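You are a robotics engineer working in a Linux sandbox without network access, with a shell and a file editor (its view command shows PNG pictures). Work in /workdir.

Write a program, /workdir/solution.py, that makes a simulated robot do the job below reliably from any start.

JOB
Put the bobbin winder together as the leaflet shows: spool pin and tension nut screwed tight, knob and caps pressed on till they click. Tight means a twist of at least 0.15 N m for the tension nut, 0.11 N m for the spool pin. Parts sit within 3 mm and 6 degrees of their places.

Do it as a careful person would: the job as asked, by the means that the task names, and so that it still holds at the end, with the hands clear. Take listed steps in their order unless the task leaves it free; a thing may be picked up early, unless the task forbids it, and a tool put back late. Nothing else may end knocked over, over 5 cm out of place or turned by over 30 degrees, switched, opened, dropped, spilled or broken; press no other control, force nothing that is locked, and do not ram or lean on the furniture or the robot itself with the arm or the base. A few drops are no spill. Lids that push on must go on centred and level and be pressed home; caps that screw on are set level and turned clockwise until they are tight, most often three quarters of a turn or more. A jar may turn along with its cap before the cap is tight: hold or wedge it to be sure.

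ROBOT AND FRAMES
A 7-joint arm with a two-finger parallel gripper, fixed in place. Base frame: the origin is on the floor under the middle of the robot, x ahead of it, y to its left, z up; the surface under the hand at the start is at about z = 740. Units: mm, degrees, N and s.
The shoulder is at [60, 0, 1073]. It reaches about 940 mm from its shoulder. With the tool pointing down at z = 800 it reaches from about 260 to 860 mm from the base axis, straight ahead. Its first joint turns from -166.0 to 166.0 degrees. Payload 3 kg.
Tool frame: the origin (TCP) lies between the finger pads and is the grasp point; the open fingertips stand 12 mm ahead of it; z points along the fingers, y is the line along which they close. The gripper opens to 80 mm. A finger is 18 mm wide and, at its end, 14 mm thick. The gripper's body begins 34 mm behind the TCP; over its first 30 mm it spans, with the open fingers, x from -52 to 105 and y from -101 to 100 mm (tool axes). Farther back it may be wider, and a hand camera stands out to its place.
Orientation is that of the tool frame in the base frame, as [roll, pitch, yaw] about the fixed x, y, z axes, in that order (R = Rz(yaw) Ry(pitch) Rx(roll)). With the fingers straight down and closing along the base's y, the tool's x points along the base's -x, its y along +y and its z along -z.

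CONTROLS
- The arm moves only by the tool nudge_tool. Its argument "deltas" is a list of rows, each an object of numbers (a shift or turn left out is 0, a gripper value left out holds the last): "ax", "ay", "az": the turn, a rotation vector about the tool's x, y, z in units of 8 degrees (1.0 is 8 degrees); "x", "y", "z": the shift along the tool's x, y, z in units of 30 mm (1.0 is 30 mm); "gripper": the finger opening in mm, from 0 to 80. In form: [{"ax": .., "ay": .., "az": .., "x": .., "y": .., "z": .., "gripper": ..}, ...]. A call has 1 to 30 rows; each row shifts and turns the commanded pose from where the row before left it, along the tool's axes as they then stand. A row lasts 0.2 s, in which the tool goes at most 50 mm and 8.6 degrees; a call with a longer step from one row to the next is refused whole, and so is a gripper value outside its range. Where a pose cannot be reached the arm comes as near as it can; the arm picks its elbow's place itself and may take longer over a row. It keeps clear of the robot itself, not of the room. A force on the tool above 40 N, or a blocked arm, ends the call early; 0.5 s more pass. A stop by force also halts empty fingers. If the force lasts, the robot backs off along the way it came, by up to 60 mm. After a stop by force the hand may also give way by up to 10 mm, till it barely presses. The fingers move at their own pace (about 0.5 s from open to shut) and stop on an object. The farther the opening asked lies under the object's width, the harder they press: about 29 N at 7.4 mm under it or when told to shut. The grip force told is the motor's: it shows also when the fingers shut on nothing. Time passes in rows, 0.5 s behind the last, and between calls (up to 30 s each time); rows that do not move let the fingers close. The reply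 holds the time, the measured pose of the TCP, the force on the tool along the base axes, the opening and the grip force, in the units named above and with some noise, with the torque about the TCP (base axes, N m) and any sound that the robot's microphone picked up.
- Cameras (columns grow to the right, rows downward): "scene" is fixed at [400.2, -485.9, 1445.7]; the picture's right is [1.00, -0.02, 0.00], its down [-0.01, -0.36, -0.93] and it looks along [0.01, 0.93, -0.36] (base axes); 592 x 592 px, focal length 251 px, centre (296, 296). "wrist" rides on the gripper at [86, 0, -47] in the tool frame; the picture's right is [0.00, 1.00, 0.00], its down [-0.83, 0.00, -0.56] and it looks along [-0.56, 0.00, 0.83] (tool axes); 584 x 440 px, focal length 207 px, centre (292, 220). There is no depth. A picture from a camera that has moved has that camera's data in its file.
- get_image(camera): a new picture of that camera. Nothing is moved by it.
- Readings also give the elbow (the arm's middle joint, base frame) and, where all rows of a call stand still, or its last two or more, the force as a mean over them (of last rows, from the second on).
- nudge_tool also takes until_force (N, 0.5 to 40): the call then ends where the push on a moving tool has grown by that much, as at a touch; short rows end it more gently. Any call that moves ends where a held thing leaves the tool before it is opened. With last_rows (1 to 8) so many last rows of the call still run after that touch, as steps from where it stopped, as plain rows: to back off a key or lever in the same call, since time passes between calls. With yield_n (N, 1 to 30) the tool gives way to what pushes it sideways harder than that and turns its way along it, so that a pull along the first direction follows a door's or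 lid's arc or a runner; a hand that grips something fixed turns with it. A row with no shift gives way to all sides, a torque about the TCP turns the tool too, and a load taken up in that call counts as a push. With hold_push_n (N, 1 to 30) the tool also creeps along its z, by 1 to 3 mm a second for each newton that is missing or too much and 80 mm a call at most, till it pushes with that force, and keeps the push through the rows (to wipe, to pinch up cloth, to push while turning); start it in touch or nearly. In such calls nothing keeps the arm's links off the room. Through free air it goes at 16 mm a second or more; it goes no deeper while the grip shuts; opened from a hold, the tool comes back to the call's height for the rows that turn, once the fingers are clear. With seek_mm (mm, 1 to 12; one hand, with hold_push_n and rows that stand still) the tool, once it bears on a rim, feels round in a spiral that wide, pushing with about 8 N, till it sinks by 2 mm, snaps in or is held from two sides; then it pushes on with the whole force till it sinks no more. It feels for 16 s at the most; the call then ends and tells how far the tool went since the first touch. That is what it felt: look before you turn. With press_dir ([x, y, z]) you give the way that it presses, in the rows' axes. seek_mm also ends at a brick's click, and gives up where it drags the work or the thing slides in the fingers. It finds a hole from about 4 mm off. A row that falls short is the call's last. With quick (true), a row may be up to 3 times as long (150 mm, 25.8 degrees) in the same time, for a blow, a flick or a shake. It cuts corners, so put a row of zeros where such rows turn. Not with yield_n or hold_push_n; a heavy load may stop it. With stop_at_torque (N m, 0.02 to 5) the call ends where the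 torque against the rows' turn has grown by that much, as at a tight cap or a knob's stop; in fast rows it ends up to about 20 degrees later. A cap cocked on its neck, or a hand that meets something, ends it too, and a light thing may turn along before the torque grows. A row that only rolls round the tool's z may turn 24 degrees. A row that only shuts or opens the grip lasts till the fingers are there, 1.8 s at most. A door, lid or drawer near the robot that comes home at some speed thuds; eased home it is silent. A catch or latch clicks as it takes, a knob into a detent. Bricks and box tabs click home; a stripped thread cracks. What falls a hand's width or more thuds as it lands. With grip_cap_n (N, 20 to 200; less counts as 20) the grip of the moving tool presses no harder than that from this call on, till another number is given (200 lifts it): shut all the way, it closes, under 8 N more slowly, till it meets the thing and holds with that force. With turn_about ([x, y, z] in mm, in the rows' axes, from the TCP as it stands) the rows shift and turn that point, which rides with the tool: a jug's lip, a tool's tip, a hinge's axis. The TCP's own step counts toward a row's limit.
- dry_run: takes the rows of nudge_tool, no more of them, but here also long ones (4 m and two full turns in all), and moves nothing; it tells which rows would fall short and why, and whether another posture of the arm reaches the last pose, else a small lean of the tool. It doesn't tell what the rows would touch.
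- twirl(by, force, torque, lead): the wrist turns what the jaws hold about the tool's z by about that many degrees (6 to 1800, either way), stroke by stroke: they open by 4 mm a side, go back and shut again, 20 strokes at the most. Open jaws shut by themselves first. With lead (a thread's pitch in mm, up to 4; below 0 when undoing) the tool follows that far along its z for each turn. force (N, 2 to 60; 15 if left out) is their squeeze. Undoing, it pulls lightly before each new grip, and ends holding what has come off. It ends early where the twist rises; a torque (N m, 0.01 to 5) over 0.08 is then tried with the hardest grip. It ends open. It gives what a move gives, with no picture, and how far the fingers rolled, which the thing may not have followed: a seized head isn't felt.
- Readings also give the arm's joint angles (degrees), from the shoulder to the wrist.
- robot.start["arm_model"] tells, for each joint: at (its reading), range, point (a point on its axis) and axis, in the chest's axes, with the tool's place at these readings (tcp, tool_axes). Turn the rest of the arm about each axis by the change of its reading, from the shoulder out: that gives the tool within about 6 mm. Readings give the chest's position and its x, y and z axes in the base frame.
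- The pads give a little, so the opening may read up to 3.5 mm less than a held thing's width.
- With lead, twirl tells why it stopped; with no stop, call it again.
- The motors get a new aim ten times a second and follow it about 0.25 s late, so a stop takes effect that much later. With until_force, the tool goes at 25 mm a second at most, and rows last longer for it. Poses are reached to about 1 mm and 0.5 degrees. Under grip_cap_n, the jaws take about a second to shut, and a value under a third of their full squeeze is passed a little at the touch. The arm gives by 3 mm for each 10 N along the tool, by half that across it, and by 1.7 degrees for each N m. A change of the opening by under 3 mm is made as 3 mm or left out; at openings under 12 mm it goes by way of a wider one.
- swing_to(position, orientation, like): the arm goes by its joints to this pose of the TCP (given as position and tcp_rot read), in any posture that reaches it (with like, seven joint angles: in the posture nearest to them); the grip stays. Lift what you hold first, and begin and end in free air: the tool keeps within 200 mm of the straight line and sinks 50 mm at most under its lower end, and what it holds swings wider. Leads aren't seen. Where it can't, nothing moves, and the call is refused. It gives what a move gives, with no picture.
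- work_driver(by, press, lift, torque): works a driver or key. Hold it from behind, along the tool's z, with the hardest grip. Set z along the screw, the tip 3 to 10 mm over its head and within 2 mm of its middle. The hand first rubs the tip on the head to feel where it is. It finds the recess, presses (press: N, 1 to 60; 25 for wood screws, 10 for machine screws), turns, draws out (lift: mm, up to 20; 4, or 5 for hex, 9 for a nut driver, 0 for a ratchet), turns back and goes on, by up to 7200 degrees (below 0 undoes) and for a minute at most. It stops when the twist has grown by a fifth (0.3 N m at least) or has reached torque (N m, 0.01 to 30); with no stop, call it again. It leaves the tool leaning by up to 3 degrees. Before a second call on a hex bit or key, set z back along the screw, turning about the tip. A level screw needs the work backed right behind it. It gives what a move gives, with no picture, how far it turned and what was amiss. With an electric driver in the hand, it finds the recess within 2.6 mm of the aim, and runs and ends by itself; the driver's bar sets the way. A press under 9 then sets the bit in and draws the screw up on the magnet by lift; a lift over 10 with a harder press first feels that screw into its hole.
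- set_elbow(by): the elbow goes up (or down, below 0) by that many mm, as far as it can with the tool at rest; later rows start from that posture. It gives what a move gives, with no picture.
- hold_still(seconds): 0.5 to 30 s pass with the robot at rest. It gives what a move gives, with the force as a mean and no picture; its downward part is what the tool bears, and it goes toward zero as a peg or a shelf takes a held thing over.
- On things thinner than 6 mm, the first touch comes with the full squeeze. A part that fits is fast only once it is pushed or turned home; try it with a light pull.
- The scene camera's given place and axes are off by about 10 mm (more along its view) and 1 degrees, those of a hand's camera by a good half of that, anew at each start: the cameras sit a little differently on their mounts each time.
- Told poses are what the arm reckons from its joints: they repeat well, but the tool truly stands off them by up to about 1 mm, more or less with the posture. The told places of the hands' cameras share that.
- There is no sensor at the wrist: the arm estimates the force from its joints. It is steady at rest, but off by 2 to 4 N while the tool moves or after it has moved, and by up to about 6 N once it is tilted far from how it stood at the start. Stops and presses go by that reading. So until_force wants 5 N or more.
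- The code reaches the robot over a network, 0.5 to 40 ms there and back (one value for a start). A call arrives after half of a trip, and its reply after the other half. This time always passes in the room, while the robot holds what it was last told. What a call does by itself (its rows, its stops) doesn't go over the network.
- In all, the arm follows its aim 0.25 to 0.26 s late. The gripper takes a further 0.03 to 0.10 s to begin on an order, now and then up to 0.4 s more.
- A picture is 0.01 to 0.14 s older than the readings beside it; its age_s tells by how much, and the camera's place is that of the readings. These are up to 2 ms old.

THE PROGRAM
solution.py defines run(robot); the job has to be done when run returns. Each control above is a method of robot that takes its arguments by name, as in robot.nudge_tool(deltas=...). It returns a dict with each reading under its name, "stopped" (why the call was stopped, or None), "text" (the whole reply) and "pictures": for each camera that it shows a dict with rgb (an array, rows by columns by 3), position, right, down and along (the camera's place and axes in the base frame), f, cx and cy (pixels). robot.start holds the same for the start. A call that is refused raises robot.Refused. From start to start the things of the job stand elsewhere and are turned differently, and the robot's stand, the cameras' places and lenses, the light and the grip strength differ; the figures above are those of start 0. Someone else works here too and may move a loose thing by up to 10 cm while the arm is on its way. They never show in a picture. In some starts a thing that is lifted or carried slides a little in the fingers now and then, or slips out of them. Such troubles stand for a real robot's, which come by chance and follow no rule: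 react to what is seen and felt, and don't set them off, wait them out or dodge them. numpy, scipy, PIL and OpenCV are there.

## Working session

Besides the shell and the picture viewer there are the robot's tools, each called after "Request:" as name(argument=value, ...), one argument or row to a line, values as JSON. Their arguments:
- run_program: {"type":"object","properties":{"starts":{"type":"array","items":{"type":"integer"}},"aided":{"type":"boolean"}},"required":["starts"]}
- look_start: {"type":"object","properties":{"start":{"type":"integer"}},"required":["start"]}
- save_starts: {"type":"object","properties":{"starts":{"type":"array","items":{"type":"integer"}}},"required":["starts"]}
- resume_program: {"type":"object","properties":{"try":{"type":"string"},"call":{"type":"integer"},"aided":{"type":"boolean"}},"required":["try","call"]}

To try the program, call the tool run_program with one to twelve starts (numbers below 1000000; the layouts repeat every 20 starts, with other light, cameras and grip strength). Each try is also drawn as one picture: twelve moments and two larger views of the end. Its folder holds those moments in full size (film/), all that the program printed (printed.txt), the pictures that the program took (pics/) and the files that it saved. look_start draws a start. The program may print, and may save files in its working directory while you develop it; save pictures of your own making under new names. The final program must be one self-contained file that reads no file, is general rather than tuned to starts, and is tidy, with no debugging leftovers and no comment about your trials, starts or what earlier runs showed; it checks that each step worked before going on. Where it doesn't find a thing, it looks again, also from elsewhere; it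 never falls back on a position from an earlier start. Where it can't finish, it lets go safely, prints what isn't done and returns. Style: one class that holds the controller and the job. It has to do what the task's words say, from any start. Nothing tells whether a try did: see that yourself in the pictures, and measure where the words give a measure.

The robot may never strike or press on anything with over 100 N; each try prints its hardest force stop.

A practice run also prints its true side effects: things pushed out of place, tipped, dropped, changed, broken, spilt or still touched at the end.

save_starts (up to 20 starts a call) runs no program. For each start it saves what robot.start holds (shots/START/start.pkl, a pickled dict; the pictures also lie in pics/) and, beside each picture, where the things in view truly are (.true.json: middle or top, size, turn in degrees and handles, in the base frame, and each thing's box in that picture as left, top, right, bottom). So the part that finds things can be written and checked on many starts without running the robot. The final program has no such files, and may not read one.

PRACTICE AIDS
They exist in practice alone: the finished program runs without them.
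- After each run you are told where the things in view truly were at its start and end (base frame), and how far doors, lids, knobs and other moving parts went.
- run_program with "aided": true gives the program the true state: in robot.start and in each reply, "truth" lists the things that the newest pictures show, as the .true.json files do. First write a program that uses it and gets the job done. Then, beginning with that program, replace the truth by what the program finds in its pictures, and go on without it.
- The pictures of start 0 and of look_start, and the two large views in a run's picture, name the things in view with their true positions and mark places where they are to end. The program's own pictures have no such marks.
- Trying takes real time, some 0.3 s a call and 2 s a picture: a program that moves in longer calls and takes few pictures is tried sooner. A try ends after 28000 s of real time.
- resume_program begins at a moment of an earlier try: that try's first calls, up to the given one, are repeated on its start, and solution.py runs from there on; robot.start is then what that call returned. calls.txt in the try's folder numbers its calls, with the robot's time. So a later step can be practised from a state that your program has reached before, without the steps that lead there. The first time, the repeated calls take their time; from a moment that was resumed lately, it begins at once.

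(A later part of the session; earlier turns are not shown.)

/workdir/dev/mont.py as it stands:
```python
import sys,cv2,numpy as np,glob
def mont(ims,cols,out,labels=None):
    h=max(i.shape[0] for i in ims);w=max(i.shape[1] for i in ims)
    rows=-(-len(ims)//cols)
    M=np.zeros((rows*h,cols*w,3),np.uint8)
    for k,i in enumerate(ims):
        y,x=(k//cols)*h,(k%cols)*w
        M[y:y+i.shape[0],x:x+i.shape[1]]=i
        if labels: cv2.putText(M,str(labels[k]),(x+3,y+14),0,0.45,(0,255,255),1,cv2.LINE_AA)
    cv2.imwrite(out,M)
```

```bash
cd /workdir && cat src/c_calib.py src/d_fit.py src/f_room.py
```

```text
# ---------------------------------------------------------------------------- cameras


def make_view(picture, tool=None, width=80.0):
    """A picture with its camera. tool is the (position, axes) of the TCP if the camera rides on the hand."""
    axes = Rotation.from_matrix(np.array([picture[k] for k in ("right", "down", "along")]).T).as_matrix()
    return SimpleNamespace(rgb=np.asarray(picture["rgb"], np.float32), f=picture["f"],
                           centre=vec(picture["cx"], picture["cy"]) - 0.5, tool=tool, width=width,
                           eye=np.array(picture["position"], float), axes=axes, told_axes=axes)


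def apply_mount(view, mount):
    """Places a wrist camera by its mount: its offset from the TCP and its turn, both in its told axes."""
    view.eye = view.tool[0] + view.told_axes @ mount[:3]
    view.axes = view.told_axes @ Rotation.from_rotvec(mount[3:], degrees=True).as_matrix()


def box_corners(box):
    return grid(*np.transpose(box)).reshape(-1, 3)


def clear_of_hand(view, margin):
    """Mask of the pixels that the hand does not cover."""
    mask = np.ones(view.rgb.shape[:2], np.uint8)
    position, axes = view.tool
    for box in hand_boxes(view.width)[:7]:
        pixels = project(view, position + box_corners(box) @ axes.T)
        cv2.fillConvexPoly(mask, cv2.convexHull(np.round(pixels).astype(np.int32)), 0)
    return cv2.erode(mask, np.ones((2 * margin + 1,) * 2), borderValue=0)


def match_plate(view, cell=5.0):
    """The best match of a teal plate on wood: (score from 0 to 1, middle, direction of its length)."""
    ground = grid(np.arange(-400, 950, cell), np.arange(-950, 950, cell), [BOARD_Z + PLATE - 4])[:, :, 0]
    log = np.log(cv2.GaussianBlur(view.rgb, (0, 0), 1) + 8)
    log -= np.median((log - log[..., 1:2]).reshape(-1, 3), 0)
    red, green, blue = np.moveaxis(sample(log, project(view, ground)), -1, 0)
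    teal, wood = step(green - red, 0.3, 0.5), step(red - blue, 0.05, 0.2)
    window = grid(*[np.arange(-36, 37) * cell] * 2)
    best = (-1.0, None, None)
    for yaw in np.arange(0, 180, 3.0):
        outside = (abs(window @ turn(UP, yaw)[:2, :2]) - PLATE_HALF).max(-1)
        plate, ring = np.float32(outside < -2), np.float32((outside > 4) & (outside < 32))
        score = cv2.filter2D(teal, -1, plate / plate.sum()) * cv2.filter2D(wood, -1, ring / ring.sum())
        at = np.unravel_index(score.argmax(), score.shape)
        if score[at] > best[0]:
            best = (score[at], ground[at], yaw)
    return best


def peak_offset(before, at, after):
    """Where the parabola through three neighbouring values peaks."""
    return np.clip(0.5 * (before - after) / np.minimum(before - 2 * at + after, -1e-9), -1, 1)


def track_leaflet(views, origin, axes, reach, half=12):
    """Follows corners of the leaflet's print through the views. Rows: track, view, column, row, weight."""
    sheet = grid(np.arange(LEAFLET_SIZE[1]), np.arange(LEAFLET_SIZE[0]) - LEAFLET_SIZE[0] / 2)

    def on_sheet(along_up):
        return origin + along_up[..., ::-1] @ axes[:, :2].T

    flats, masks, scales = [], [], []
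    for view in views:
        pixels = project(view, on_sheet(sheet))
        du, dv = np.gradient(pixels, axis=(0, 1))
        area = abs(du[..., 0] * dv[..., 1] - du[..., 1] * dv[..., 0])
        scale = area / np.sqrt((du ** 2 + dv ** 2).sum(-1) + 1e-9)
        flat = cv2.GaussianBlur(sample(np.log(view.rgb.mean(-1) + 10), pixels, cv2.INTER_CUBIC), (0, 0), 1.2)
        seen = sample(clear_of_hand(view, 4 + reach), pixels, cv2.INTER_NEAREST) & (scale > 0.35)
        flats.append(flat - cv2.GaussianBlur(flat, (0, 0), 5))
        masks.append(cv2.erode(seen, np.ones((2 * half + 1,) * 2), borderValue=0))
        scales.append(np.minimum(scale, 1.0))
    flats = [np.pad(flat, reach) for flat in flats]
    rows, track = [], 0
    sharpest = np.argmax([mask * scale for mask, scale in zip(masks, scales)], 0)
    for i, (flat, mask) in enumerate(zip(flats, masks)):
        corners = cv2.goodFeaturesToTrack(flat[reach:-reach, reach:-reach], 80, 0.1, 14,
                                          mask=mask & (sharpest == i), blockSize=9)
        for x, y in [] if corners is None else corners[:, 0].astype(int):
            patch = flat[y + reach - half:y + reach + half + 1, x + reach - half:x + reach + half + 1]
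            track += 1
            for j in [j for j, other in enumerate(masks) if other[y, x]]:
                window = flats[j][y - half:y + half + 2 * reach + 1, x - half:x + half + 2 * reach + 1]
                match = cv2.matchTemplate(window, patch, cv2.TM_CCOEFF_NORMED)
                r, c = np.unravel_index(match.argmax(), match.shape)
                if match[r, c] > 0.85 and 0 < r < 2 * reach and 0 < c < 2 * reach:
                    shift = vec(r + peak_offset(*match[r - 1:r + 2, c]), c + peak_offset(*match[r, c - 1:c + 2]))
                    pixel = project(views[j], on_sheet(sheet[y, x] + shift - reach))
                    rows.append((track, j, *pixel, scales[j][y, x]))
    return np.array(rows).reshape(-1, 5)


def calibrate_mount(views, kit, mount):
    """The wrist camera's mount that makes all views agree on the leaflet, and how well they then do."""
    foot, sheet = kit.origin + kit.axes @ LEAFLET_FOOT, kit.axes @ LEAFLET_AXES
    tcps, cameras = np.array([view.tool[0] for view in views]), np.array([view.told_axes for view in views])
    guess = np.r_[mount, 0, 0, 0]

    def plane(x):
        axes = sheet @ Rotation.from_rotvec([x[6], x[7], 0], degrees=True).as_matrix()
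        return foot + axes[:, 2] * x[8], axes

    def disagreement(x, rows):
        track, i = rows[:, :2].T.astype(int)
        weight = rows[:, 4]
        origin, axes = plane(x)
        eye = (tcps + cameras @ x[:3])[i]
        rays = np.c_[(rows[:, 2:4] - views[0].centre) / views[0].f, np.ones(len(rows))]
        rays = np.einsum("nij,nj->ni", cameras[i], Rotation.from_rotvec(x[3:6], degrees=True).apply(rays))
        hits = (eye - origin + rays * (((origin - eye) @ axes[:, 2]) / (rays @ axes[:, 2]))[:, None]) @ axes[:, :2]
        means = np.transpose([np.bincount(track, h * weight ** 2) for h in hits.T])[track]
        errors = (hits - means / np.bincount(track, weight ** 2)[track, None]) * weight[:, None]
        return np.r_[errors.ravel(), (x - guess) * 0.02]

    x = guess
    for reach, scale in ((16, 1.0), (5, 0.4), (3, 0.3)):
        rows = track_leaflet(views, *plane(x), reach)
        if len(rows) < 100:
            return x[:6], np.inf
        fit = least_squares(disagreement, x, loss="cauchy", f_scale=scale, args=(rows,))
        x = fit.x
        for view in views:
            apply_mount(view, x[:6])
    return x[:6], np.median(abs(fit.fun))


# ---------------------------------------------------------------------------- fitting outlines to pictures


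def lathe_outline(solid, eye, spacing):
    """Visible rims and creases of a solid of revolution seen from eye: points and directions along them."""
    profile, edge = solid.profile, np.diff(solid.profile, axis=0)
    length = np.hypot(*edge.T)
    normal = edge[:, ::-1] * (1, -1) / length[:, None]
    distance, bearing = np.hypot(*eye[:2]) + 1e-6, np.arctan2(eye[1], eye[0])
    rows = []
    for i in range(1, len(edge)):
        r, h = profile[i]
        angles = np.linspace(-np.pi, np.pi, max(int(2 * np.pi * r / spacing), 8), endpoint=False)
        below, above = [n[0] * (distance * np.cos(angles) - r) + n[1] * (eye[2] - h) > 0 for n in normal[i - 1:i + 1]]
        convex = edge[i - 1, 0] * edge[i, 1] > edge[i - 1, 1] * edge[i, 0]
        sharp = normal[i - 1] @ normal[i] < 0.6
        rows += [(r, h, a, 0, 1, 0) for a in angles[(below != above) & convex | below & above & sharp]]
    for start, along, size, n in zip(profile, edge, length, normal):
        cosine = (start[0] - n[1] * (eye[2] - start[1]) / n[0]) / distance if n[0] > 1e-3 else 2
        count = max(int(size / spacing), 1) if abs(cosine) < 1 else 0
        rows += [(*(start + along * (j + 0.5) / count), side * np.arccos(cosine), along[0], 0, along[1])
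                 for j in range(count) for side in (-1, 1)]
    r, h, angles, outward, around, upward = np.array(rows).T
    radial = np.c_[np.cos(angles + bearing), np.sin(angles + bearing), 0 * r]
    points = radial * r[:, None] + UP * h[:, None]
    tangents = radial * outward[:, None] + np.cross(UP, radial) * around[:, None] + UP * upward[:, None]
    seen = ~inside(solid, points[:, None] + unit(eye - points)[:, None] * np.geomspace(0.6, 60, 28)[:, None], -0.15).any(1)
    return points[seen], tangents[seen]


def inside(solid, points, margin=0.0):
    """Whether points lie within a solid of revolution, its bore included."""
    rising = np.flatnonzero(np.diff(solid.profile[:, 1]) > 0)
    r, h = solid.profile[np.c_[rising, rising + 1].ravel()].T
    return np.hypot(points[..., 0], points[..., 1]) < np.interp(points[..., 2], h, r, left=-9, right=-9) + margin


def solids_outline(solids, eye, spacing):
    outlines = [lathe_outline(solid, eye - solid.at, spacing) for solid in solids]
    return (np.concatenate([points + solid.at for solid, (points, _) in zip(solids, outlines)]),
            np.concatenate([tangents for _, tangents in outlines]))


def part_outline(part):
    return lambda eye, spacing: solids_outline((part, *part.extras), eye, spacing)


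def base_outline(eye, spacing):
    """The posts, and the plate's rounded top edge wherever its side faces away from eye."""
    points, tangents = solids_outline(POSTS.values(), eye, spacing)
    half = PLATE_HALF - PLATE_CORNER
    cores, outs = [], []
    for quarter in range(4):
        spin = turn(UP, 90 * quarter)
        reach, span = half[quarter % 2], half[1 - quarter % 2]
        cores += [spin @ (reach, y, 0) for y in np.arange(-span, span, 3 * spacing)]
        outs += [spin[:, 0]] * (len(cores) - len(outs))
        outs += [spin @ turn(UP, a)[:, 0] for a in np.arange(0, 90, 12 * spacing)]
        cores += [spin @ (reach, span, 0)] * (len(outs) - len(cores))
    outs = np.array(outs)
    cores = np.array(cores) + outs * (PLATE_CORNER - PLATE_FILLET) + UP * (PLATE - PLATE_FILLET)
    along = np.cross(UP, outs)
    far = ((eye - cores) * outs).sum(1) < 0
    rim = cores + PLATE_FILLET * unit(np.cross(along, eye - cores))
    return np.r_[points, rim[far]], np.r_[tangents, along[far]]


def seen_outline(outline, at, view, spacing):
    """The part of an outline that a view shows: points, pixels, and the normals in space and in the picture."""
    points, tangents = outline(within(at, view.eye), spacing)
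    points = place(at, points)
    normals = unit(np.cross(points - view.eye, tangents @ at.axes.T))
    pixels = project(view, points)
    seen = sample(view.clear, pixels, cv2.INTER_NEAREST) > 0
    return points[seen], pixels[seen], normals[seen], unit(normals[seen] @ view.axes[:, :2])


def nearest_edges(view, pixels, normals, reach):
    """How far along each normal the picture has an edge, and how distinct it is (0 to 1)."""
    offsets = np.arange(-reach - 0.75, reach + 0.76, 0.25)
    line = pixels[:, None] + normals[:, None] * offsets[:, None]
    along = normals[:, None, ::-1] * (1, -1)
    colours = sum(sample(view.rgb, line + k * along, cv2.INTER_CUBIC) for k in (-1, 0, 1)) / 3
    contrast = np.linalg.norm(colours[:, 4:] - colours[:, :-4], axis=-1)
    before, at, after = contrast[:, :-2], contrast[:, 1:-1], contrast[:, 2:]
    offsets = offsets[3:-3]
    peaks = np.where((at >= before) & (at > after), at, 0)
    best = np.arange(len(pixels)), (np.sqrt(peaks) * np.exp(-(offsets / reach) ** 2)).argmax(1)
    return offsets[best[1]] + 0.25 * peak_offset(before[best], at[best], after[best]), step(peaks[best], 4, 22)


def fit_outline(outline, guess, views, pivot, slack, frame=np.eye(3), reaches=(4, 3, 2, 1.5, 1.25, 1.25), spacing=0.8):
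    """Moves a pose till its outline lies on the pictures' edges. Returns it and the share that does so.

    slack holds the expected shifts (mm) and turns (degrees) of the guess, about the pivot, along the axes of frame."""
    both = np.kron(np.eye(2), frame)
    stiffness = both @ np.diag(4 / np.square(slack)) @ both.T
    state, at, support = np.zeros(6), guess, 0.0
    for reach in reaches:
        rows = [np.empty((0, 8))]
        for view in views:
            points, pixels, normals, flat = seen_outline(outline, at, view, spacing)
            scale = view.f / ((points - view.eye) @ view.axes[:, 2]) / np.linalg.norm(normals @ view.axes[:, :2], axis=1)
            slopes = np.c_[normals, np.radians(np.cross(points - place(at, pivot), normals))] * scale[:, None]
            rows.append(np.c_[(slopes, *nearest_edges(view, pixels, flat, reach))])
        slopes, offsets, distinct = np.split(np.concatenate(rows), [6, 7], 1)
        offsets, distinct, change = offsets.ravel(), distinct.ravel(), np.zeros(6)
        for width in (reach, reach / 2, reach / 3, reach / 3):
            weighted = slopes.T * distinct / (1 + ((offsets - slopes @ change) / width) ** 2) ** 2
            change = np.linalg.solve(weighted @ slopes + stiffness, weighted @ offsets - stiffness @ state)
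        state += change
        axes = Rotation.from_rotvec(state[3:], degrees=True).as_matrix() @ guess.axes
        at = pose(place(guess, pivot) + state[:3] - axes @ pivot, axes)
        support = (distinct * (abs(offsets - slopes @ change) < 0.6)).sum() / max(len(offsets), 30)
    return at, support


# ---------------------------------------------------------------------------- room for the hand


def box_distance(points, boxes):
    """Signed distance from each of the boxes (rows of lowest and highest corners) to the nearest point."""
    if len(points) == 0:
        return np.full(len(boxes), np.inf)
    beyond = np.maximum(boxes[:, None, 0] - points, points - boxes[:, None, 1])
    return (np.linalg.norm(np.maximum(beyond, 0), axis=-1) + np.minimum(beyond.max(-1), 0)).min(1)


def box_edges(box, spacing):
    lines = [np.linspace(low, high, int((high - low) / spacing) + 2) for low, high in np.transpose(box)]
    return np.concatenate([grid(*[line if k == along else line[[0, -1]] for k, line in enumerate(lines)]).reshape(-1, 3)
                           for along in range(3)])


def skin(solid, spacing=3.0):
    """Points over the surface of a solid of revolution and what is fixed to it."""
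    rings = np.concatenate([np.linspace(a, b, int(np.linalg.norm(b - a) / (2 * spacing)) + 1, endpoint=False)
                            for a, b in zip(solid.profile, solid.profile[1:])])
    points = [(r * np.cos(a), r * np.sin(a), h) for r, h in rings
              for a in np.linspace(0, 2 * np.pi, int(2 * np.pi * r / spacing) + 1, endpoint=False)]
    return np.concatenate([points + solid.at] + [skin(extra, spacing) for extra in solid.extras])


def fixed_distance(points):
    """Distance of points in the kit frame from the table and all that stays on it, bar the posts."""
    sheet = (points - LEAFLET_FOOT) @ LEAFLET_AXES
    distances = []
    for at, boxes in ((points, FLAT_THINGS), (sheet, SLOPING_THINGS)):
        beyond = np.maximum(boxes[:, None, 0] - at, at - boxes[:, None, 1])
        distances.append((np.linalg.norm(np.maximum(beyond, 0), axis=-1) + np.minimum(beyond.max(-1), 0)).min(0))
    return np.minimum(*distances)


FIXED_EDGES = np.concatenate([box_edges(box, 4) for box in (BOARD_BOX, PLATE_BOX, RAIL_BOX, *BESIDE_BOXES)]
                             + [LEAFLET_FOOT + box_edges(box, 8) @ LEAFLET_AXES.T for box in SLOPING_THINGS]
                             + [skin(post) for post in POSTS.values()])
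FIXED_EDGES = FIXED_EDGES[(abs(FIXED_EDGES[:, 0]) < 520) & (abs(FIXED_EDGES[:, 1] - 60) < 300) & (FIXED_EDGES[:, 2] > -1)]


def hand_room(tool, width, loose):
    """Free room (mm) at a tool pose in the kit frame: of the fingers from what is fixed,
    of the fingers from the loose points, and of the rest of the hand from both."""
    boxes = hand_boxes(width)
    corners = place(tool, boxes[:, CORNERS, range(3)])
    fixed = fixed_distance(corners.reshape(-1, 3)).reshape(-1, 8).min(1)
    rooms = []
    for points in (FIXED_EDGES, loose):
        points = within(tool, points)
        near = ((points > (-70, -120, -305)) & (points < (120, 120, 30))).all(1)
        rooms.append(box_distance(points[near], boxes))
    fixed = np.minimum(fixed, rooms[0])
    return vec(fixed[:FINGER_BOXES].min(), rooms[1][:FINGER_BOXES].min(), np.minimum(fixed, rooms[1])[FINGER_BOXES:].min())
```

```bash
cd /workdir && cat src/g_find.py dev/det.py dev/lib.py
```

```text
# ---------------------------------------------------------------------------- finding parts

SEARCH_AREA = (np.arange(-340, 310, 2.0), np.arange(-176, 200, 2.0))


def wood_colour(views, kit):
    """The board's colour as this camera shows it in this light (logarithms of red, green, blue)."""
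    points = place(kit, grid(np.r_[-235:-125:6, 125:235:6], np.r_[-95:30:6], [0]).reshape(-1, 3))
    seen = [sample(view.rgb, pixels)[sample(view.clear, pixels, cv2.INTER_NEAREST) > 0]
            for view in views for pixels in [project(view, points)]]
    return np.median(np.log(np.concatenate(seen) + 4), 0)


def over_mat(view, kit):
    """Mask of the pixels that have the board or the mat behind them, and not the pale table or the leaflet."""
    rows, columns = view.rgb.shape[:2]
    pixels = grid(np.arange(rows), np.arange(columns))[..., ::-1]
    rays = np.dstack([(pixels - view.centre) / view.f, np.ones((rows, columns))]) @ view.axes.T @ kit.axes
    eye = within(kit, view.eye)
    hits = eye + rays * (TABLE - eye[2]) / np.minimum(rays[..., 2:], -1e-3)
    return ((hits[..., :2] > MAT[0]) & (hits[..., :2] < MAT[1])).all(-1)


def describe(view, kit, wood):
    """Adds to a view how well each pixel shows each colour, and the direction of its edges as a doubled angle."""
    smooth = cv2.GaussianBlur(view.rgb, (0, 0), 0.7)
    red, green, blue = np.moveaxis(np.log(smooth + 4) - wood, -1, 0).astype(np.float32)
    warm, yellow, light = red - green, green - blue, (red + green + blue) / 3
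    grey = step(warm, -0.32, -0.23) * step(warm, 0.1, 0.02) * step(yellow, -0.06, -0.14)
    telling = np.where(over_mat(view, kit), 1, 0.12).astype(np.float32)
    brass = step(yellow, 0.2, 0.45) * step(warm, 0.5, 0.35)
    black = step(warm, -0.34, -0.26) * step(yellow, -0.1, -0.18) * step(light, -0.3, -0.6) * step(warm, 0.2, 0.1)
    view.colours = {"grey": grey * telling, "white": grey * telling * step(light, -0.6, -0.1), "black": black, "brass": brass,
                    "brass or black": np.maximum(brass, black),
                    "red": step(warm, 0.2, 0.45) * step(yellow, 0.35, 0.15),
                    "orange": step(warm, 0.3, 0.5) * step(yellow, 0.2, 0.4)}
    log = np.log(smooth + 20)
    dx, dy = cv2.Sobel(log, -1, 1, 0, scale=1 / 8), cv2.Sobel(log, -1, 0, 1, scale=1 / 8)
    doubled = np.dstack([(dx * dx - dy * dy).sum(-1), (2 * dx * dy).sum(-1)])
    view.edges = doubled / ((dx * dx + dy * dy).sum(-1, keepdims=True) + 0.07 ** 2)
    view.open = view.clear.astype(np.float32)


def cover(view, points):
    """Takes what a known thing covers out of the search."""
    pixels = project(view, points)
    if pixels.min() > -2000 and pixels.max() < 2000:
        cv2.fillConvexPoly(view.open, cv2.convexHull(np.round(pixels).astype(np.int32)), 0)


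def ground(points):
    """Height of the table, board, plate or rail under points in the kit frame."""
    height = np.full(points.shape[:-1], TABLE)
    for low, high in (BOARD_BOX, PLATE_BOX, RAIL_BOX):
        x, y = points[..., 0], points[..., 1]
        height[(x > low[0]) & (x < high[0]) & (y > low[1]) & (y < high[1])] = high[2]
    return height


@cache
def appearance(name, count=48):
    """A part's outline about its middle for every 4 degrees between its axis and the line of sight:
    points, directions, lengths; and points that fill it."""
    part = PARTS[name]
    middle, points, tangents, lengths = UP * part.height / 2, [], [], []
    for angle in np.arange(2, 180, 4):
        sight = turn((0, 1, 0), angle) @ UP
        outline, along = lathe_outline(part, middle + sight * 180, 0.8)
        length = np.cumsum(np.linalg.norm(np.cross(unit(along), sight), axis=1))
        chosen = np.searchsorted(length, (np.arange(count) + 0.5) / count * length[-1])
        points.append(outline[chosen] - middle)
        tangents.append(along[chosen])
        lengths.append(length[-1])
    cloud = np.random.default_rng(0).uniform(-1, 1, (4000, 3)) * (part.radius, part.radius, part.height / 2)
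    filling = cloud[inside(part, cloud + middle, -1)][:count // 2]
    return np.float32(points), np.float32(tangents), np.array(lengths) / np.median(lengths), np.float32(filling)


def likeness(name, middles, axes, views, reach=290):
    """How well the views show a part at each of many middles and axes (about 0 to 1)."""
    points, tangents, lengths, filling = appearance(name)
    edge, colour, weight = np.zeros((3, len(middles)))
    for view in views:
        distance = np.linalg.norm(view.eye - middles, axis=1)
        i = np.flatnonzero((distance < reach) & (sample(view.clear, project(view, middles), cv2.INTER_NEAREST) > 0))
        if len(i) == 0:
            continue
        sight = (view.eye - middles[i]) / distance[i, None]
        slant = np.clip(np.degrees(np.arccos(np.clip((sight * axes[i]).sum(1), -1, 1))) // 4, 0, 44).astype(int)
        across = unit(np.cross(axes[i], sight + 1e-6))
        frames = np.float32(np.stack([np.cross(across, axes[i]), across, axes[i]], 1) @ view.axes)
        origins = np.float32((middles[i] - view.eye) @ view.axes)[:, None]
        at, along, within_part = points[slant] @ frames + origins, tangents[slant] @ frames, filling @ frames + origins
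        rays = at[..., :2] / at[..., 2:]
        pixels = rays * np.float32(view.f) + np.float32(view.centre)
        dx, dy = np.moveaxis(along[..., :2] - rays * along[..., 2:], -1, 0)
        cosine, sine = np.moveaxis(sample(view.edges, pixels), -1, 0)
        aligned = (cosine * (dy * dy - dx * dx) - sine * 2 * dx * dy) / (dx * dx + dy * dy + 1e-9)
        shown = sample(view.open, pixels, cv2.INTER_NEAREST)
        filled = within_part[..., :2] / within_part[..., 2:] * np.float32(view.f) + np.float32(view.centre)
        share = (shown.mean(1) + 0.1) * (150 / distance[i]) ** 2
        edge[i] += (((aligned - 0.25) * shown).mean(1) / (shown.mean(1) + 0.1) * lengths[slant] + 0.25) * share
        colour[i] += (sample(view.colours[PARTS[name].colour], filled) * sample(view.open, filled)).mean(1) * share
        weight[i] += share
    return np.maximum(edge, 0) * np.sqrt(colour / (weight + 0.05)) / (weight + 0.05)


def resting_axes(part):
    """Directions that a part's axis may have: standing, leaning on an edge, or fallen over."""
    spread = 48 if part.height > 60 else 20
    rings = [(tilt, 1 if tilt % 180 == 0 else spread) for tilt in part.rests] + [(17, 6), (33, 10)]
    return np.array([turn(UP, 360 * k / count) @ turn((0, 1, 0), tilt) @ UP for tilt, count in rings for k in range(count)])


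def lowered(part, spots, axis):
    """Middles of a part with that axis, lowered onto the ground at spots (all in the kit frame)."""
    rims = part.profile[part.profile[:, 0] > 2]
    rims = rims[cv2.convexHull(np.float32(rims), returnPoints=False).ravel()]
    angles = np.radians(np.arange(0, 360, 45))
    frame = turn(UP, heading(axis)) @ turn((0, 1, 0), angle_between(UP, axis))
    hull = np.array([(r * np.cos(a), r * np.sin(a), h - part.height / 2) for r, h in rims for a in angles]) @ frame.T
    return np.c_[spots[:, :2], (ground(spots[:, None] * (1, 1, 0) + hull) - hull[:, 2]).max(1)]


def likely_spots(name, views, kit, count):
    """The spots of the search area where the views best agree on a part's colour and on edges."""
    part, spots = PARTS[name], grid(*SEARCH_AREA, [0.0]).reshape(-1, 3)
    spots = spots[(spots[:, 1] < LEAFLET_FOOT[1]) | (abs(spots[:, 0]) > LEAFLET_SIZE[0] / 2)]
    points = place(kit, spots + UP * (ground(spots) + min(part.radius, part.height * 0.7))[:, None])
    total, weight = np.zeros((2, len(spots)))
    for view in views:
        pixels, blur = project(view, points), 0.5 * part.radius
        busy = cv2.GaussianBlur(np.linalg.norm(view.edges, axis=-1) * view.open, (0, 0), blur + 4)
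        coloured = cv2.GaussianBlur(view.colours[part.colour] * view.open, (0, 0), blur)
        share = sample(view.clear, pixels, cv2.INTER_NEAREST) * (150 / np.linalg.norm(points - view.eye, axis=1)) ** 4
        total += sample(np.sqrt(coloured * np.minimum(busy, 0.15)), pixels) * share
        weight += share
    return spots[np.argsort(-total / (weight + 0.01))[:count]]


def polish(name, middle, axis, views):
    """Climbs from a rough middle and axis to the best likeness nearby."""
    dice, part = np.random.default_rng(0), PARTS[name]
    for spread in (2.0, 1.4, 1.0, 0.6):
        middles = middle + dice.normal(0, spread, (200, 3)) * (1, 1, 0.6)
        axes = unit(axis + dice.normal(0, spread / max(part.height / 2, part.radius), (200, 3)))
        middles[0], axes[0] = middle, axis
        scores = likeness(name, middles, axes, views)
        middle, axis = middles[scores.argmax()], axes[scores.argmax()]
    return scores.max(), middle, axis


def search_part(name, views, kit, spots):
    """The pose at or about one of the spots in which the views best show a part, and its likeness."""
    part, guesses = PARTS[name], []
    for axis in resting_axes(part):
        middles = place(kit, lowered(part, spots, axis))
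        axis = kit.axes @ axis
        scores = likeness(name, middles, np.tile(axis, (len(spots), 1)), views)
        guesses.append((scores.max(), middles[scores.argmax()], axis))
    guesses.sort(key=lambda guess: -guess[0])
    score, middle, axis = max((polish(name, middle, axis, views) for _, middle, axis in guesses[:5]), key=lambda g: g[0])
    return pose(middle - axis * part.height / 2, upright_to(axis)), score
from lib import *
def detect(V,k):
    wood=wood_colour(V,k)
    for v in V:
        describe(v,k,wood)
        for p in POSTS.values(): cover(v,place(k,skin(p)))
    out=[]
    for n in list(PARTS):
      for rep in range(2 if n=='tension disc' else 1):
        t=time.time()
        p,s=search_part(n,V,k,likely_spots(n,V,k,1500 if PARTS[n].colour in('grey','white') else 500))
        for v in V: cover(v,place(p,skin(PARTS[n])))
        out.append((n,p,s,time.time()-t))
    return out
if __name__=='__main__':
  F=files(); F=[f for f in F if lay(f) in map(int,sys.argv[1:])] or F
  for f in F:
    d,V,k=load(f); V=[v for v in V if v.tag=='survey']; T=truths(d); s=''; t0=time.time()
    R=detect(V,k); pickle.dump(R,open(f[:-4]+'_det.pkl','wb'))
    for n,p,sc,dt in R:
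        c=place(p,(0,0,PARTS[n].height/2)); t=min([t for t in T if t['name']==n],key=lambda t:np.linalg.norm(t['centre']-c))
        e=np.linalg.norm(t['centre']-c); tl=angle_between(UP,p.axes[:,2])
        s+=' %s %.2f'%(n.split()[-1][:4],sc)+(' [E%.0f t%.0f/%d]'%(e,tl,t['tilt']) if e>3 or abs(tl-t['tilt'])>12 else '')
    print(lay(f),s,'%.0fs'%(time.time()-t0),flush=True)
import glob,pickle,time,sys,os,json
for f in sorted(glob.glob('/workdir/src/*.py')): exec(open(f).read())
from mont import mont
np.set_printoptions(precision=2,suppress=True,linewidth=200)
def survey(f):
    d=pickle.load(open(f,'rb'))
    V=[]
    for v in d['views']:
        w=make_view(v['pic'],(v['pos'],v['axes']),v['width']); w.tag=v['tag']; V.append(w)
    return d,V,SimpleNamespace(origin=d['o'],axes=d['K'])

def calibrated(f):
    d,V,kit=survey(f)
    m=np.r_[(V[0].eye-V[0].tool[0])@V[0].axes,0,0,0]
    c=f[:-4]+'_mount.npy'
    if os.path.exists(c): m=np.load(c)
    else:
        m,e=calibrate_mount(V,kit,m); np.save(c,m)
    for v in V: apply_mount(v,m); v.clear=clear_of_hand(v,3)
    return d,V,kit,m

def files(): return sorted(glob.glob('/workdir/runs/00[678]*/survey.pkl'),key=lambda f:int(f.split('start')[1].split('/')[0])%20)
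def lay(f): return int(f.split('start')[1].split('/')[0])
def tele(v,t,half,n=300):
    z=unit(t-v.eye); x=unit(np.cross(z,UP)+1e-6); y=np.cross(z,x); d=np.linalg.norm(t-v.eye)
    g=(np.arange(n)-(n-1)/2)*2*half/n
    im=sample(v.rgb,project(v,t+g[None,:,None]*x+g[:,None,None]*y),cv2.INTER_CUBIC).clip(0,255).astype(np.uint8)[...,::-1].copy()
    def pr(Q):
        q=(Q-v.eye)@np.array([x,y,z]).T
        return q[...,:2]/q[...,2:]*d*n/2/half+(n-1)/2
    return im,pr
def overlay(v,outline,at,t,half,n=300,sp=None):
    im,pr=tele(v,t,half,n)
    for p in pr(place(at,outline(within(at,v.eye),sp or half/14)[0])):
        if abs(p).max()<2000: cv2.circle(im,(int(p[0]*16),int(p[1]*16)),9,(0,255,0),-1,cv2.LINE_AA,4)
    return im
def truths(d):
    T={}
    for v in d['views']:
        for t in v['truth'] or []: T[(t['name'],tuple(np.round(np.array(t['centre'])/12)) if t['name']=='tension disc' else 0)]=t
    return list(T.values())
def rec(run):
    d=pickle.load(open(glob.glob('/workdir/runs/%s*/rec.pkl'%run)[0],'rb')); V=[]
    for v in d['views']:
        w=make_view(v['pic'],(v['pos'],v['axes']),v['width']); w.tag=v['tag']; apply_mount(w,d['mount']); w.clear=clear_of_hand(w,2); w.truth=v.get('truth'); V.append(w)
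    return d,V
def load(f):
    d,V,kit,m=calibrated(f); return d,V,pickle.load(open(f[:-4]+'_kit.pkl','rb'))
```

```bash
cd /workdir && cat dev/wbase.py; echo ------; cat dev/exp.py; echo -----; diff dev/proto1.py dev/wbase.py | head -150
```

```text
import pickle,time,re
LOG=open('log.txt','w')
def log(*a): print(*a,file=LOG,flush=True)
np.set_printoptions(precision=2,suppress=True,linewidth=200)
class W:
    def __init__(s,robot):
        s.robot=robot; s.note(robot.start); s.parts={}; s.saved=[]; s.truth={}
        if not robot.start.get('pictures'): return
        v=make_view(robot.start['pictures']['wrist']); s.mount=np.r_[(v.eye-s.tool.origin)@v.axes,0,0,0]
    def note(s,o):
        s.o=o; s.tool=pose(o['position'],Rotation.from_euler('xyz',o['tcp_rot'],degrees=True).as_matrix()); s.width=o['width']; return o
    def say(s,tag):
        o=s.o; t=o['text']
        extra={k:v for k,v in o.items() if k not in('stopped','text','clock','position','tcp_rot','contact_force','wrist_torque','width','gripper_force','joint angles','elbow','pictures','truth','chest position','chest axes',"joints allow a turn about the tool's z of")}
        log(' ',tag,'t',o['clock'],within(s.kit,s.tool.origin),'F',o['contact_force'],'T',o['wrist_torque'],'w',o['width'],o['gripper_force'],o['stopped'],extra)
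    def split(s,p):
        z=p.axes[:,2]; swing=unit(np.cross(-UP,z))*angle_between(-UP,z)
        flat=Rotation.from_rotvec(-swing,degrees=True).as_matrix()@p.axes
        az=heading(p.origin)+45
        return np.r_[p.origin,az+wrap(heading(-flat[:,0])-az),swing]
    def rows(s,way,pace=40):
        a=s.split(s.tool); last=s.tool; rows=[]
        for p in way:
            b=s.split(p); d=b-a
            n=int(max(np.linalg.norm(d[:3])/pace,(abs(d[3])+np.linalg.norm(d[4:]))/8))+1
            for t in np.arange(1,n+1)/n:
                c=a+t*d; q=pose(c[:3],Rotation.from_rotvec(c[4:],degrees=True).as_matrix()@hand_axes(c[3]))
                rows.append(dict(zip(('x','y','z','ax','ay','az'),map(float,np.r_[within(last,q.origin)/30,Rotation.from_matrix(last.axes.T@q.axes).as_rotvec(degrees=True)/8]))))
                last=q
            a=b; rows+=[{'x':0.0}]
        return rows
    def glide(s,*way,pace=40,**kw):
        rows=s.rows(way,pace)
        while rows:
            s.note(s.robot.nudge_tool(deltas=rows[:30],**kw)); rows=rows[30:]
            if s.o['stopped']: s.say('STOP'); break
    def settle(s,p):
        E=[]
        for k in range(4):
            e=within(s.tool,p.origin); r=Rotation.from_matrix(s.tool.axes.T@p.axes).as_rotvec(degrees=True); E.append(np.r_[e,r])
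            if abs(e).max()<0.25 and abs(r).max()<0.3: break
            s.glide(p)
        log('  settle',*E)
    def grip(s,w):
        s.note(s.robot.nudge_tool(deltas=[{'gripper':float(w)},{'x':0.}])); s.say('grip %.1f'%w)
    def look(s,tag=''):
        o=s.robot.get_image(camera='wrist')
        v=make_view(o['pictures']['wrist'],(s.tool.origin,s.tool.axes),s.width); apply_mount(v,s.mount); v.clear=clear_of_hand(v,2)
        for t in o.get('truth') or []: s.truth[t['name']+(str(int(within(s.kit,t['centre'])[0]>-10)) if t['name']=='tension disc' and hasattr(s,'kit') else '')]=t
        s.saved.append(dict(tag=tag,pic=o['pictures']['wrist'],pos=s.tool.origin,axes=s.tool.axes,width=s.width,truth=o.get('truth')))
        return v
    def at(s,p,yaw=0,lean=0): return pose(place(s.kit,p),s.kit.axes@hand_axes(90+yaw,lean))
    def find_kit(s):
        def frame(b):
            K=turn(UP,b[2])
            if K[:,1]@b[1]<0: K=turn(UP,b[2]+180)
            return pose(np.r_[b[1][:2],BOARD_Z],K)
        s.kit=frame(max([match_plate(make_view(p)) for p in s.robot.start['pictures'].values()],key=lambda b:b[0]))
        s.glide(pose(np.r_[s.tool.origin[:2],1100],s.tool.axes),s.at((0,0,350)),s.at((0,0,230)))
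        V=[s.look('over')]; s.kit=frame(match_plate(V[0]))
        for at,yaw,lean in[((0,110,200),0,22),((-90,110,185),-50,10),((-50,125,215),-90,0),((0,100,235),0,-20),((50,125,215),90,0),((90,110,185),50,10),((0,110,160),0,0),((-120,-40,150),0,0),((0,-40,150),0,0),((120,-40,150),0,0)]:
            s.glide(s.at(at,yaw,lean)); V.append(s.look('cal'))
        s.mount,e=calibrate_mount(V,s.kit,s.mount)
        s.kit,q=fit_outline(base_outline,s.kit,V,vec(0,0,20),[10,10,3,.001,.001,5],reaches=(12,8,5,3,2,1.5,1.25,1.25),spacing=1.2)
        s.kit.axes=turn(UP,heading(s.kit.axes[:,0]))
        log('mount',s.mount,e,'kit',s.kit.origin,q)
    def local(s,p): return pose(within(s.kit,p.origin),s.kit.axes.T@p.axes)
    def cloud(s,skip=None):
        return np.concatenate([np.empty((0,3))]+[within(s.kit,place(p,skin(PARTS[n.rstrip('01')]))) for n,p in s.parts.items() if n!=skip])
    def best_yaw(s,tcp,width,skip,prefer=0,extra=None):
        C=s.cloud(skip); best=[]
        if extra is not None: C=np.r_[C,within(s.kit,extra)]
        for yaw in range(-90,181,10):
            p=pose(tcp,s.kit.axes@hand_axes(90+yaw)); r=hand_room(s.local(pose(tcp+UP*2,p.axes)),width,C)
            best.append((np.exp(-r/[3,3,8]).sum()+abs(yaw-prefer)*1e-4,yaw,r))
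        b=min(best,key=lambda b:b[0]); log('  yaw',b); return s.kit.axes@hand_axes(90+b[1])
    def travel(s,p,z=125):
        z=s.kit.origin[2]+z
        s.glide(pose(np.r_[s.tool.origin[:2],max(z,s.tool.origin[2])],s.tool.axes),pose(np.r_[p.origin[:2],max(z,p.origin[2])],p.axes),p)
    def measure(s,name,axes,tag):
        part=PARTS[name.rstrip('01')]; g=s.parts[name]; top=place(g,(0,0,part.height)); V=[]
        C=s.cloud()
        for k,off in enumerate((-70,0)):
            for h in range(35,140,10):
                p=pose(top+UP*h+axes[:,0]*off,axes); r=hand_room(s.local(p),80,C)
                if r.min()>12: break
            s.travel(p); V.append(s.look(tag+name))
        f,q=fit_outline(part_outline(part),g,V,vec(0,0,part.height/2),[3,3,1.5,.3,.3,5],reaches=(5,4,3,2,1.5,1.25,1.25))
        log('  fit',name,within(s.kit,f.origin),f.origin-g.origin,heading(f.axes[:,0]),round(q,2)); s.parts[name]=f
    def down(s,mm,force=7,row=1.0,**kw):
        z0=s.tool.origin[2]
        while mm>0.01:
            d=min(mm,30*row); n=int(np.ceil(d/row)); mm-=d
            s.note(s.robot.nudge_tool(deltas=[{'z':d/n/30}]*n,until_force=force,**kw)); s.say('down')
            if s.o['stopped']: break
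    def pick(s,name,h,dia,touch=False):
        part=PARTS[name.rstrip('01')]; log(name)
        extra=place(s.parts[name],skin(CRANK_PIN)) if part.extras else None
        axes=s.best_yaw(place(s.parts[name],(0,0,h)),dia+12,name,prefer=0,extra=extra)
        s.grip(80); s.measure(name,axes,'pre ')
        g=pose(place(s.parts[name],(0,0,h)),axes)
        s.grip(dia+12)
        up=pose(g.origin+UP*max(part.height-h+15,6),axes); s.glide(up); s.settle(up)
        if touch:
            s.glide(pose(g.origin+UP*3,axes),pace=10); s.down(6,5,0.5)
        else:
            s.glide(g,pace=10); s.say('at'); log('  err',within(s.tool,g.origin))
        s.grip(0); s.look('shut '+name)
        p=s.parts.pop(name); s.held=pose(within(s.tool,p.origin)*[1,0,1],s.tool.axes.T@p.axes); log('  held',s.held.origin)
        s.glide(pose(s.tool.origin+UP*30,axes),pace=15); s.say('lifted')
    def put(s,name,post,top,seat,dia,axes=None,kind='slide'):
        if axes is None: axes=s.best_yaw(post+UP*(seat+s.held.origin[2]),dia+10,name,prefer=0)
        p=pose(post+UP*(top+4)-axes@s.held.origin,axes)
        s.travel(p,150); s.settle(p); s.say('hover'); s.look('hover '+name)
        depth=lambda: place(s.tool,s.held.origin)[2]-post[2]
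        goal=max(seat,top+s.held.origin[2]*-1-31) 
        s.down(top+4-goal+(2 if goal==seat else 0),7,1.0); log('  bottom at',depth(),'top',top,'seat',seat)
        if depth()>top-2 and s.o['stopped'] and kind=='slide':
            s.note(s.robot.nudge_tool(deltas=[{'x':0.}]*5,hold_push_n=8,seek_mm=4)); s.say('seek'); log(s.o['text']); log('  bottom at',depth())
            s.down(max(depth()-goal+2,1),7,1.0);log('  bottom at',depth())
        s.look('down '+name)
        s.parts[name]=pose(post+UP*seat,s.tool.axes@s.held.axes)
        if kind=='screw':
            for k in range(3):
                s.note(s.robot.twirl(by=1080,force=20,torque=0.2,lead=1.0)); s.say('twirl'); log(s.o['text']); s.look('twirl '+name)
                if s.o['stopped']: break
        s.grip(dia+10)
        s.glide(pose(s.tool.origin+UP*40,s.tool.axes),pace=15); s.look('off '+name)
        if kind=='click':
            s.grip(0); H=PARTS[name].height
            p=pose(post+UP*(seat+H+12+8),axes); s.glide(p,pace=15)
            for f in (10,20,30,38):
                s.down(16,f if f==10 else 10,0.5); log('  top at',s.tool.origin[2]-12-post[2],seat+H); log(s.o['text'])
                if 'click' in s.o['text']: break
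            s.glide(pose(s.tool.origin+UP*30,s.tool.axes),pace=15); s.grip(80); s.look('pressed '+name)
------
def run(robot):
    w=W.__new__(W); w.robot=robot; w.saved=[]; w.truth={}
    w.note(robot.hold_still(seconds=0.5))
    w.kit=pose((420.73,484.63,748.22),turn(UP,-45.05)); w.mount=vec(2.73,-50.06,-96.93,-0.01,-0.45,0.09)
    def tr():
        w.look(); return [w.truth[n]['yaw'] for n in('spool pin','winder base') if n in w.truth]
    def N(rows,**k): return w.note(robot.nudge_tool(deltas=rows,**k))
    log(tr())
    w.note(robot.twirl(by=1080,force=25,torque=0.07,lead=1.0)); w.say('twirl'); log(tr())
    w.grip(36)
    w.glide(pose(w.tool.origin+UP*70,w.tool.axes))
    g=w.at((-80,20,36.5),115,-47); b=pose(place(g,(0,0,-45)),g.axes)
    w.glide(pose(b.origin+UP*70,b.axes),b); w.settle(b); w.look(); w.glide(g,pace=8); w.say('at'); w.grip(0); log(tr())
    for k in range(1,21):
        w.glide(w.at((-80,20,36.5),115-4*k,-47))
        o=w.o
        log(round(heading(w.tool.axes[:,1]),1),o['wrist_torque'],round(np.array(o['wrist_torque'])@w.tool.axes[:,2],2),o['contact_force'],o['width'],tr(),[l for l in o['text'].split('\n') if 'sound' in l or 'hear' in l])
    w.grip(36); w.glide(pose(place(w.tool,(0,0,-45)),w.tool.axes))
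-----
7a8
>         if not robot.start.get('pictures'): return
135,157d135
< def run(robot):
<     w=W(robot); w.find_kit()
<     for n,t in w.truth.items():
<         if n.rstrip('01') in PARTS and n!='tension disc':
<             P=PARTS[n.rstrip('01')]; w.parts[n]=pose(np.r_[t['centre'][:2],t['foot_top_z'][0]],w.kit.axes)
<     log(list(w.parts))
<     P={k:place(w.kit,p.at) for k,p in POSTS.items()}
<     try:
<         w.pick('drive wheel',25.5,26); w.put('drive wheel',P['axle'],38,3.8,26,axes=w.kit.axes@w.held.axes.T)
<         w.pick('hub cap',14,22); w.put('hub cap',P['axle'],38,28.8,22,kind='click')
<         w.pick('winder spindle',25.5,16); w.put('winder spindle',P['spindle post'],22,3.8,16)
<         w.pick('steel bobbin',12,25,True); w.put('steel bobbin',P['spindle post'],43.8,29.4,25)
<         w.pick('tension disc0',12,26,True); w.put('tension disc0',P['tension post'],62,23.7,26)
<         w.pick('tension disc1',12,26,True); w.put('tension disc1',P['tension post'],62,27.2,26)
<         w.pick('tension spring',14,13); w.put('tension spring',P['tension post'],62,30.7,13)
<         w.pick('tension nut',15,26); w.put('tension nut',P['tension post'],62,45.7,26,kind='screw')
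<         w.pick('spool pin',50,6); w.put('spool pin',P['stud'],10.5,0,6,kind='screw')
<         w.pick('spool felt',12.5,40); w.put('spool felt',P['stud'],76,16.4,40)
<         w.pick('orange spool',38,32); w.put('orange spool',P['stud'],76,21.4,32)
<         w.pick('spool cap',14,24); w.put('spool cap',P['stud'],76,66.4,24,kind='click')
<         w.travel(w.at((0,-60,170))); w.look('end')
<     finally:
<         pickle.dump(dict(views=w.saved,kit=w.kit,mount=w.mount),open('rec.pkl','wb'))
```

```bash
cd /workdir && cat dev/survey0.py; cat dev/show.py dev/t2.py dev/mont.py; ls runs/009_start45 runs/009_start45/film v | head -80
```

```text
import pickle
def mk(p):
    return SimpleNamespace(eye=np.array(p['position']),axes=np.array([p['right'],p['down'],p['along']]).T,f=p['f'],centre=vec(p['cx'],p['cy'])-.5,rgb=p['rgb'])
def find(view,cell=5.0):
    ground=grid(np.arange(-400,950,cell),np.arange(-950,950,cell),[764.])[:,:,0]
    px=project(view,ground)
    log=np.log(cv2.GaussianBlur(view.rgb.astype(np.float32),(0,0),1)+8)
    log-=np.median((log-log[...,1:2]).reshape(-1,3),0)
    c=sample(log,px)
    teal=step(c[...,1]-c[...,0],.3,.5).astype(np.float32)
    wood=step(c[...,0]-c[...,2],.05,.2).astype(np.float32)
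    best=(0,)
    k=grid(*[np.arange(-36,37)*cell]*2)
    for yaw in range(0,180,5):
        u,v=np.moveaxis(abs(k@turn(UP,yaw)[:2,:2]),-1,0)
        d=np.maximum(u-110,v-55)
        a,b=(d<-2).astype(np.float32),((d>4)&(d<32)).astype(np.float32)
        s=cv2.filter2D(teal,-1,a/a.sum())*cv2.filter2D(wood,-1,b/b.sum())
        i=np.unravel_index(s.argmax(),s.shape)
        if s[i]>best[0]: best=(s[i],ground[i],yaw)
    return best
class W:
    def __init__(s,robot):
        s.robot=robot; s.note(robot.start); s.saved=[]
    def note(s,o):
        s.o=o; s.pos=np.array(o['position'],float); s.axes=Rotation.from_euler('xyz',o['tcp_rot'],degrees=True).as_matrix()
    def split(s,pos,axes):
        z=axes[:,2]; swing=unit(np.cross(-UP,z))*angle_between(-UP,z)
        flat=Rotation.from_rotvec(-swing,degrees=True).as_matrix()@axes
        az=heading(pos)+45
        return np.r_[pos,az+wrap(heading(-flat[:,0])-az),swing]
    def glide(s,way,speed=45):
        a=s.split(s.pos,s.axes); p0,R0=s.pos,s.axes; rows=[]
        for pos,axes in way:
            b=s.split(pos,axes); d=b-a
            n=int(max(np.linalg.norm(d[:3])/speed,(abs(d[3])+np.linalg.norm(d[4:]))/8))+1
            for t in np.arange(1,n+1)/n:
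                c=a+t*d; p=c[:3]; R=Rotation.from_rotvec(c[4:],degrees=True).as_matrix()@hand_axes(c[3])
                rows.append(dict(zip(('x','y','z','ax','ay','az'),map(float,np.r_[(p-p0)@R0/30,Rotation.from_matrix(R0.T@R).as_rotvec(degrees=True)/8]))))
                p0,R0=p,R
            a=b
        rows+=[{'x':0.0}]
        while rows:
            s.note(s.robot.nudge_tool(deltas=rows[:30])); rows=rows[30:]
        if np.linalg.norm(s.pos-pos)>3: print('short',pos,s.pos)
    def snap(s,tag):
        o=s.robot.get_image(camera='wrist'); p=o['pictures']['wrist']
        s.saved.append(dict(tag=tag,pic=p,pos=s.pos,axes=s.axes,width=s.o['width'],q=s.o['joint angles'],truth=o.get('truth')))
        return mk(p)
def run(robot):
    w=W(robot)
    b=max([find(mk(robot.start['pictures'][c])) for c in('scene','wrist')],key=lambda b:b[0])
    def frame(b):
        K=turn(UP,b[2])
        if K[:,1]@b[1]<0: K=turn(UP,b[2]+180)
        return np.r_[b[1][:2],748],K
    o,K=frame(b); y0=heading(K[:,1])
    top=o+K@vec(0,0,350)
    w.glide([(np.r_[w.pos[:2],1100],w.axes),(top,hand_axes(y0)),(o+K@vec(0,0,230),hand_axes(y0))])
    b=find(w.snap('over'))
    o,K=frame(b); y0=heading(K[:,1])
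    for at,yaw,lean,roll in[((0,110,200),0,22,0),((-90,110,185),-50,10,0),((-50,125,215),-90,0,0),((0,100,235),0,-20,0),((50,125,215),90,0,0),((90,110,185),50,10,0),((0,110,160),0,0,0)]:
        w.glide([(o+K@vec(*at),hand_axes(y0+yaw,lean))]); w.snap('cal')
    for at in[(120,45),(240,45),(240,-85),(120,-85),(0,-85),(-120,-85),(-240,-85),(-240,45),(-120,45),(0,45)]:
        w.glide([(o+K@vec(*at,150),hand_axes(y0))]); w.snap('survey')
    pickle.dump(dict(o=o,K=K,views=w.saved,start={k:v for k,v in robot.start.items() if k!='pictures'}),open('survey.pkl','wb'))
from lib import *
ims=[];L=[]
D=[(f,load(f),pickle.load(open(f[:-4]+'_det.pkl','rb'))) for f in files()[1:]]
for name in sys.argv[1:]:
  for f,(d,V,k),R in D:
    V=[v for v in V if v.tag=='survey']
    for n,p,s,dt in R:
        if name not in n or (name=='knob' and p.axes[2,2]>.9): continue
        c=place(p,(0,0,PARTS[n].height/2))
        v=min([v for v in V if sample(v.clear,project(v,c[None]),0)[0]>0] or V,key=lambda v:np.linalg.norm(v.eye-c))
        ims.append(overlay(v,part_outline(PARTS[n]),p,c,max(PARTS[n].height/2,PARTS[n].radius)+12,160,4)); L.append('%d t%d %d,%d'%(lay(f)%20,angle_between(UP,p.axes[:,2]),*within(k,c)[:2]))
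mont(ims,10,'v/a.png',L)
from lib import *
d,V=rec('009'); k=d['kit']
H={'drive wheel':(-.21,25.94),'hub cap':(0,13.94),'winder spindle':(-.14,25.54),'steel bobbin':(-.76,12.07),'tension disc0':(-.33,12),'tension disc1':(.52,12),'tension spring':(1.29,19.5),'tension nut':(-.31,14.97),'spool pin':(-.3,50.14),'spool felt':(-.09,13),'orange spool':(1.02,37.95),'spool cap':(.18,14.5)}
ims=[];L=[]
for v in V:
    if not v.tag.startswith(('hover','shut')): continue
    n=v.tag.split(' ',1)[1]; P=PARTS[n.rstrip('01')]; T=pose(*v.tool)
    g=pose(place(T,(H[n][0],0,H[n][1])),T.axes@DOWN)
    ol=lambda e,sp: lathe_outline(P,e,sp)
    v.clear=clear_of_hand(v,0)
    f,q=fit_outline(ol,g,[v],within(g,T.origin),[3,1,3,.3,5,.01],T.axes,reaches=(5,4,3,2,1.5,1.25,1.25))
    a=f.axes[:,2]@T.axes
    s='%22s'%v.tag+' d '+str(within(T,f.origin)-within(T,g.origin))+' tilt %.1f q %.2f'%(np.degrees(a[0]),q)
    if v.tag[0]=='h':
        b,q=fit_outline(base_outline,k,[v],vec(0,0,20),[2,2,.01,.001,.001,1.5],reaches=(6,4,3,2,1.5,1.25),spacing=1.2)
        s+='  base '+str(within(k,b.origin)[:2])+' %.2f q %.2f'%(heading(b.axes[:,0])-heading(k.axes[:,0]),q)
        ims.append(overlay(v,ol,f,place(f,(0,0,P.height/2)),max(P.radius,P.height/2)+8,260)); L.append(n)
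    print(s)
mont(ims,6,'v/a.png',L)
import sys,cv2,numpy as np,glob
def mont(ims,cols,out,labels=None):
    h=max(i.shape[0] for i in ims);w=max(i.shape[1] for i in ims)
    rows=-(-len(ims)//cols)
    M=np.zeros((rows*h,cols*w,3),np.uint8)
    for k,i in enumerate(ims):
        y,x=(k//cols)*h,(k%cols)*w
        M[y:y+i.shape[0],x:x+i.shape[1]]=i
        if labels: cv2.putText(M,str(labels[k]),(x+3,y+14),0,0.45,(0,255,255),1,cv2.LINE_AA)
    cv2.imwrite(out,M)
runs/009_start45:
calls.txt
film
film.png
log.txt
pics
printed.txt
rec.pkl
solution.py

runs/009_start45/film:
00_0s.png
01_22s.png
02_45s.png
03_76s.png
04_103s.png
05_130s.png
06_166s.png
07_210s.png
08_261s.png
09_432s.png
10_661s.png
11_788s.png

v:
a.png
b.png
leaf_0_-95.png
leaf_0_185.png
leaf_0_45.png
leaf_1_-95.png
leaf_1_185.png
leaf_1_45.png
leaf_2_-95.png
leaf_2_185.png
leaf_2_45.png
m1.png
m2.png
matches.pkl
mount16.npy
s0.png
s12.png
s18.png
s6.png
w0.png
w12.png
w18.png
w6.png
```

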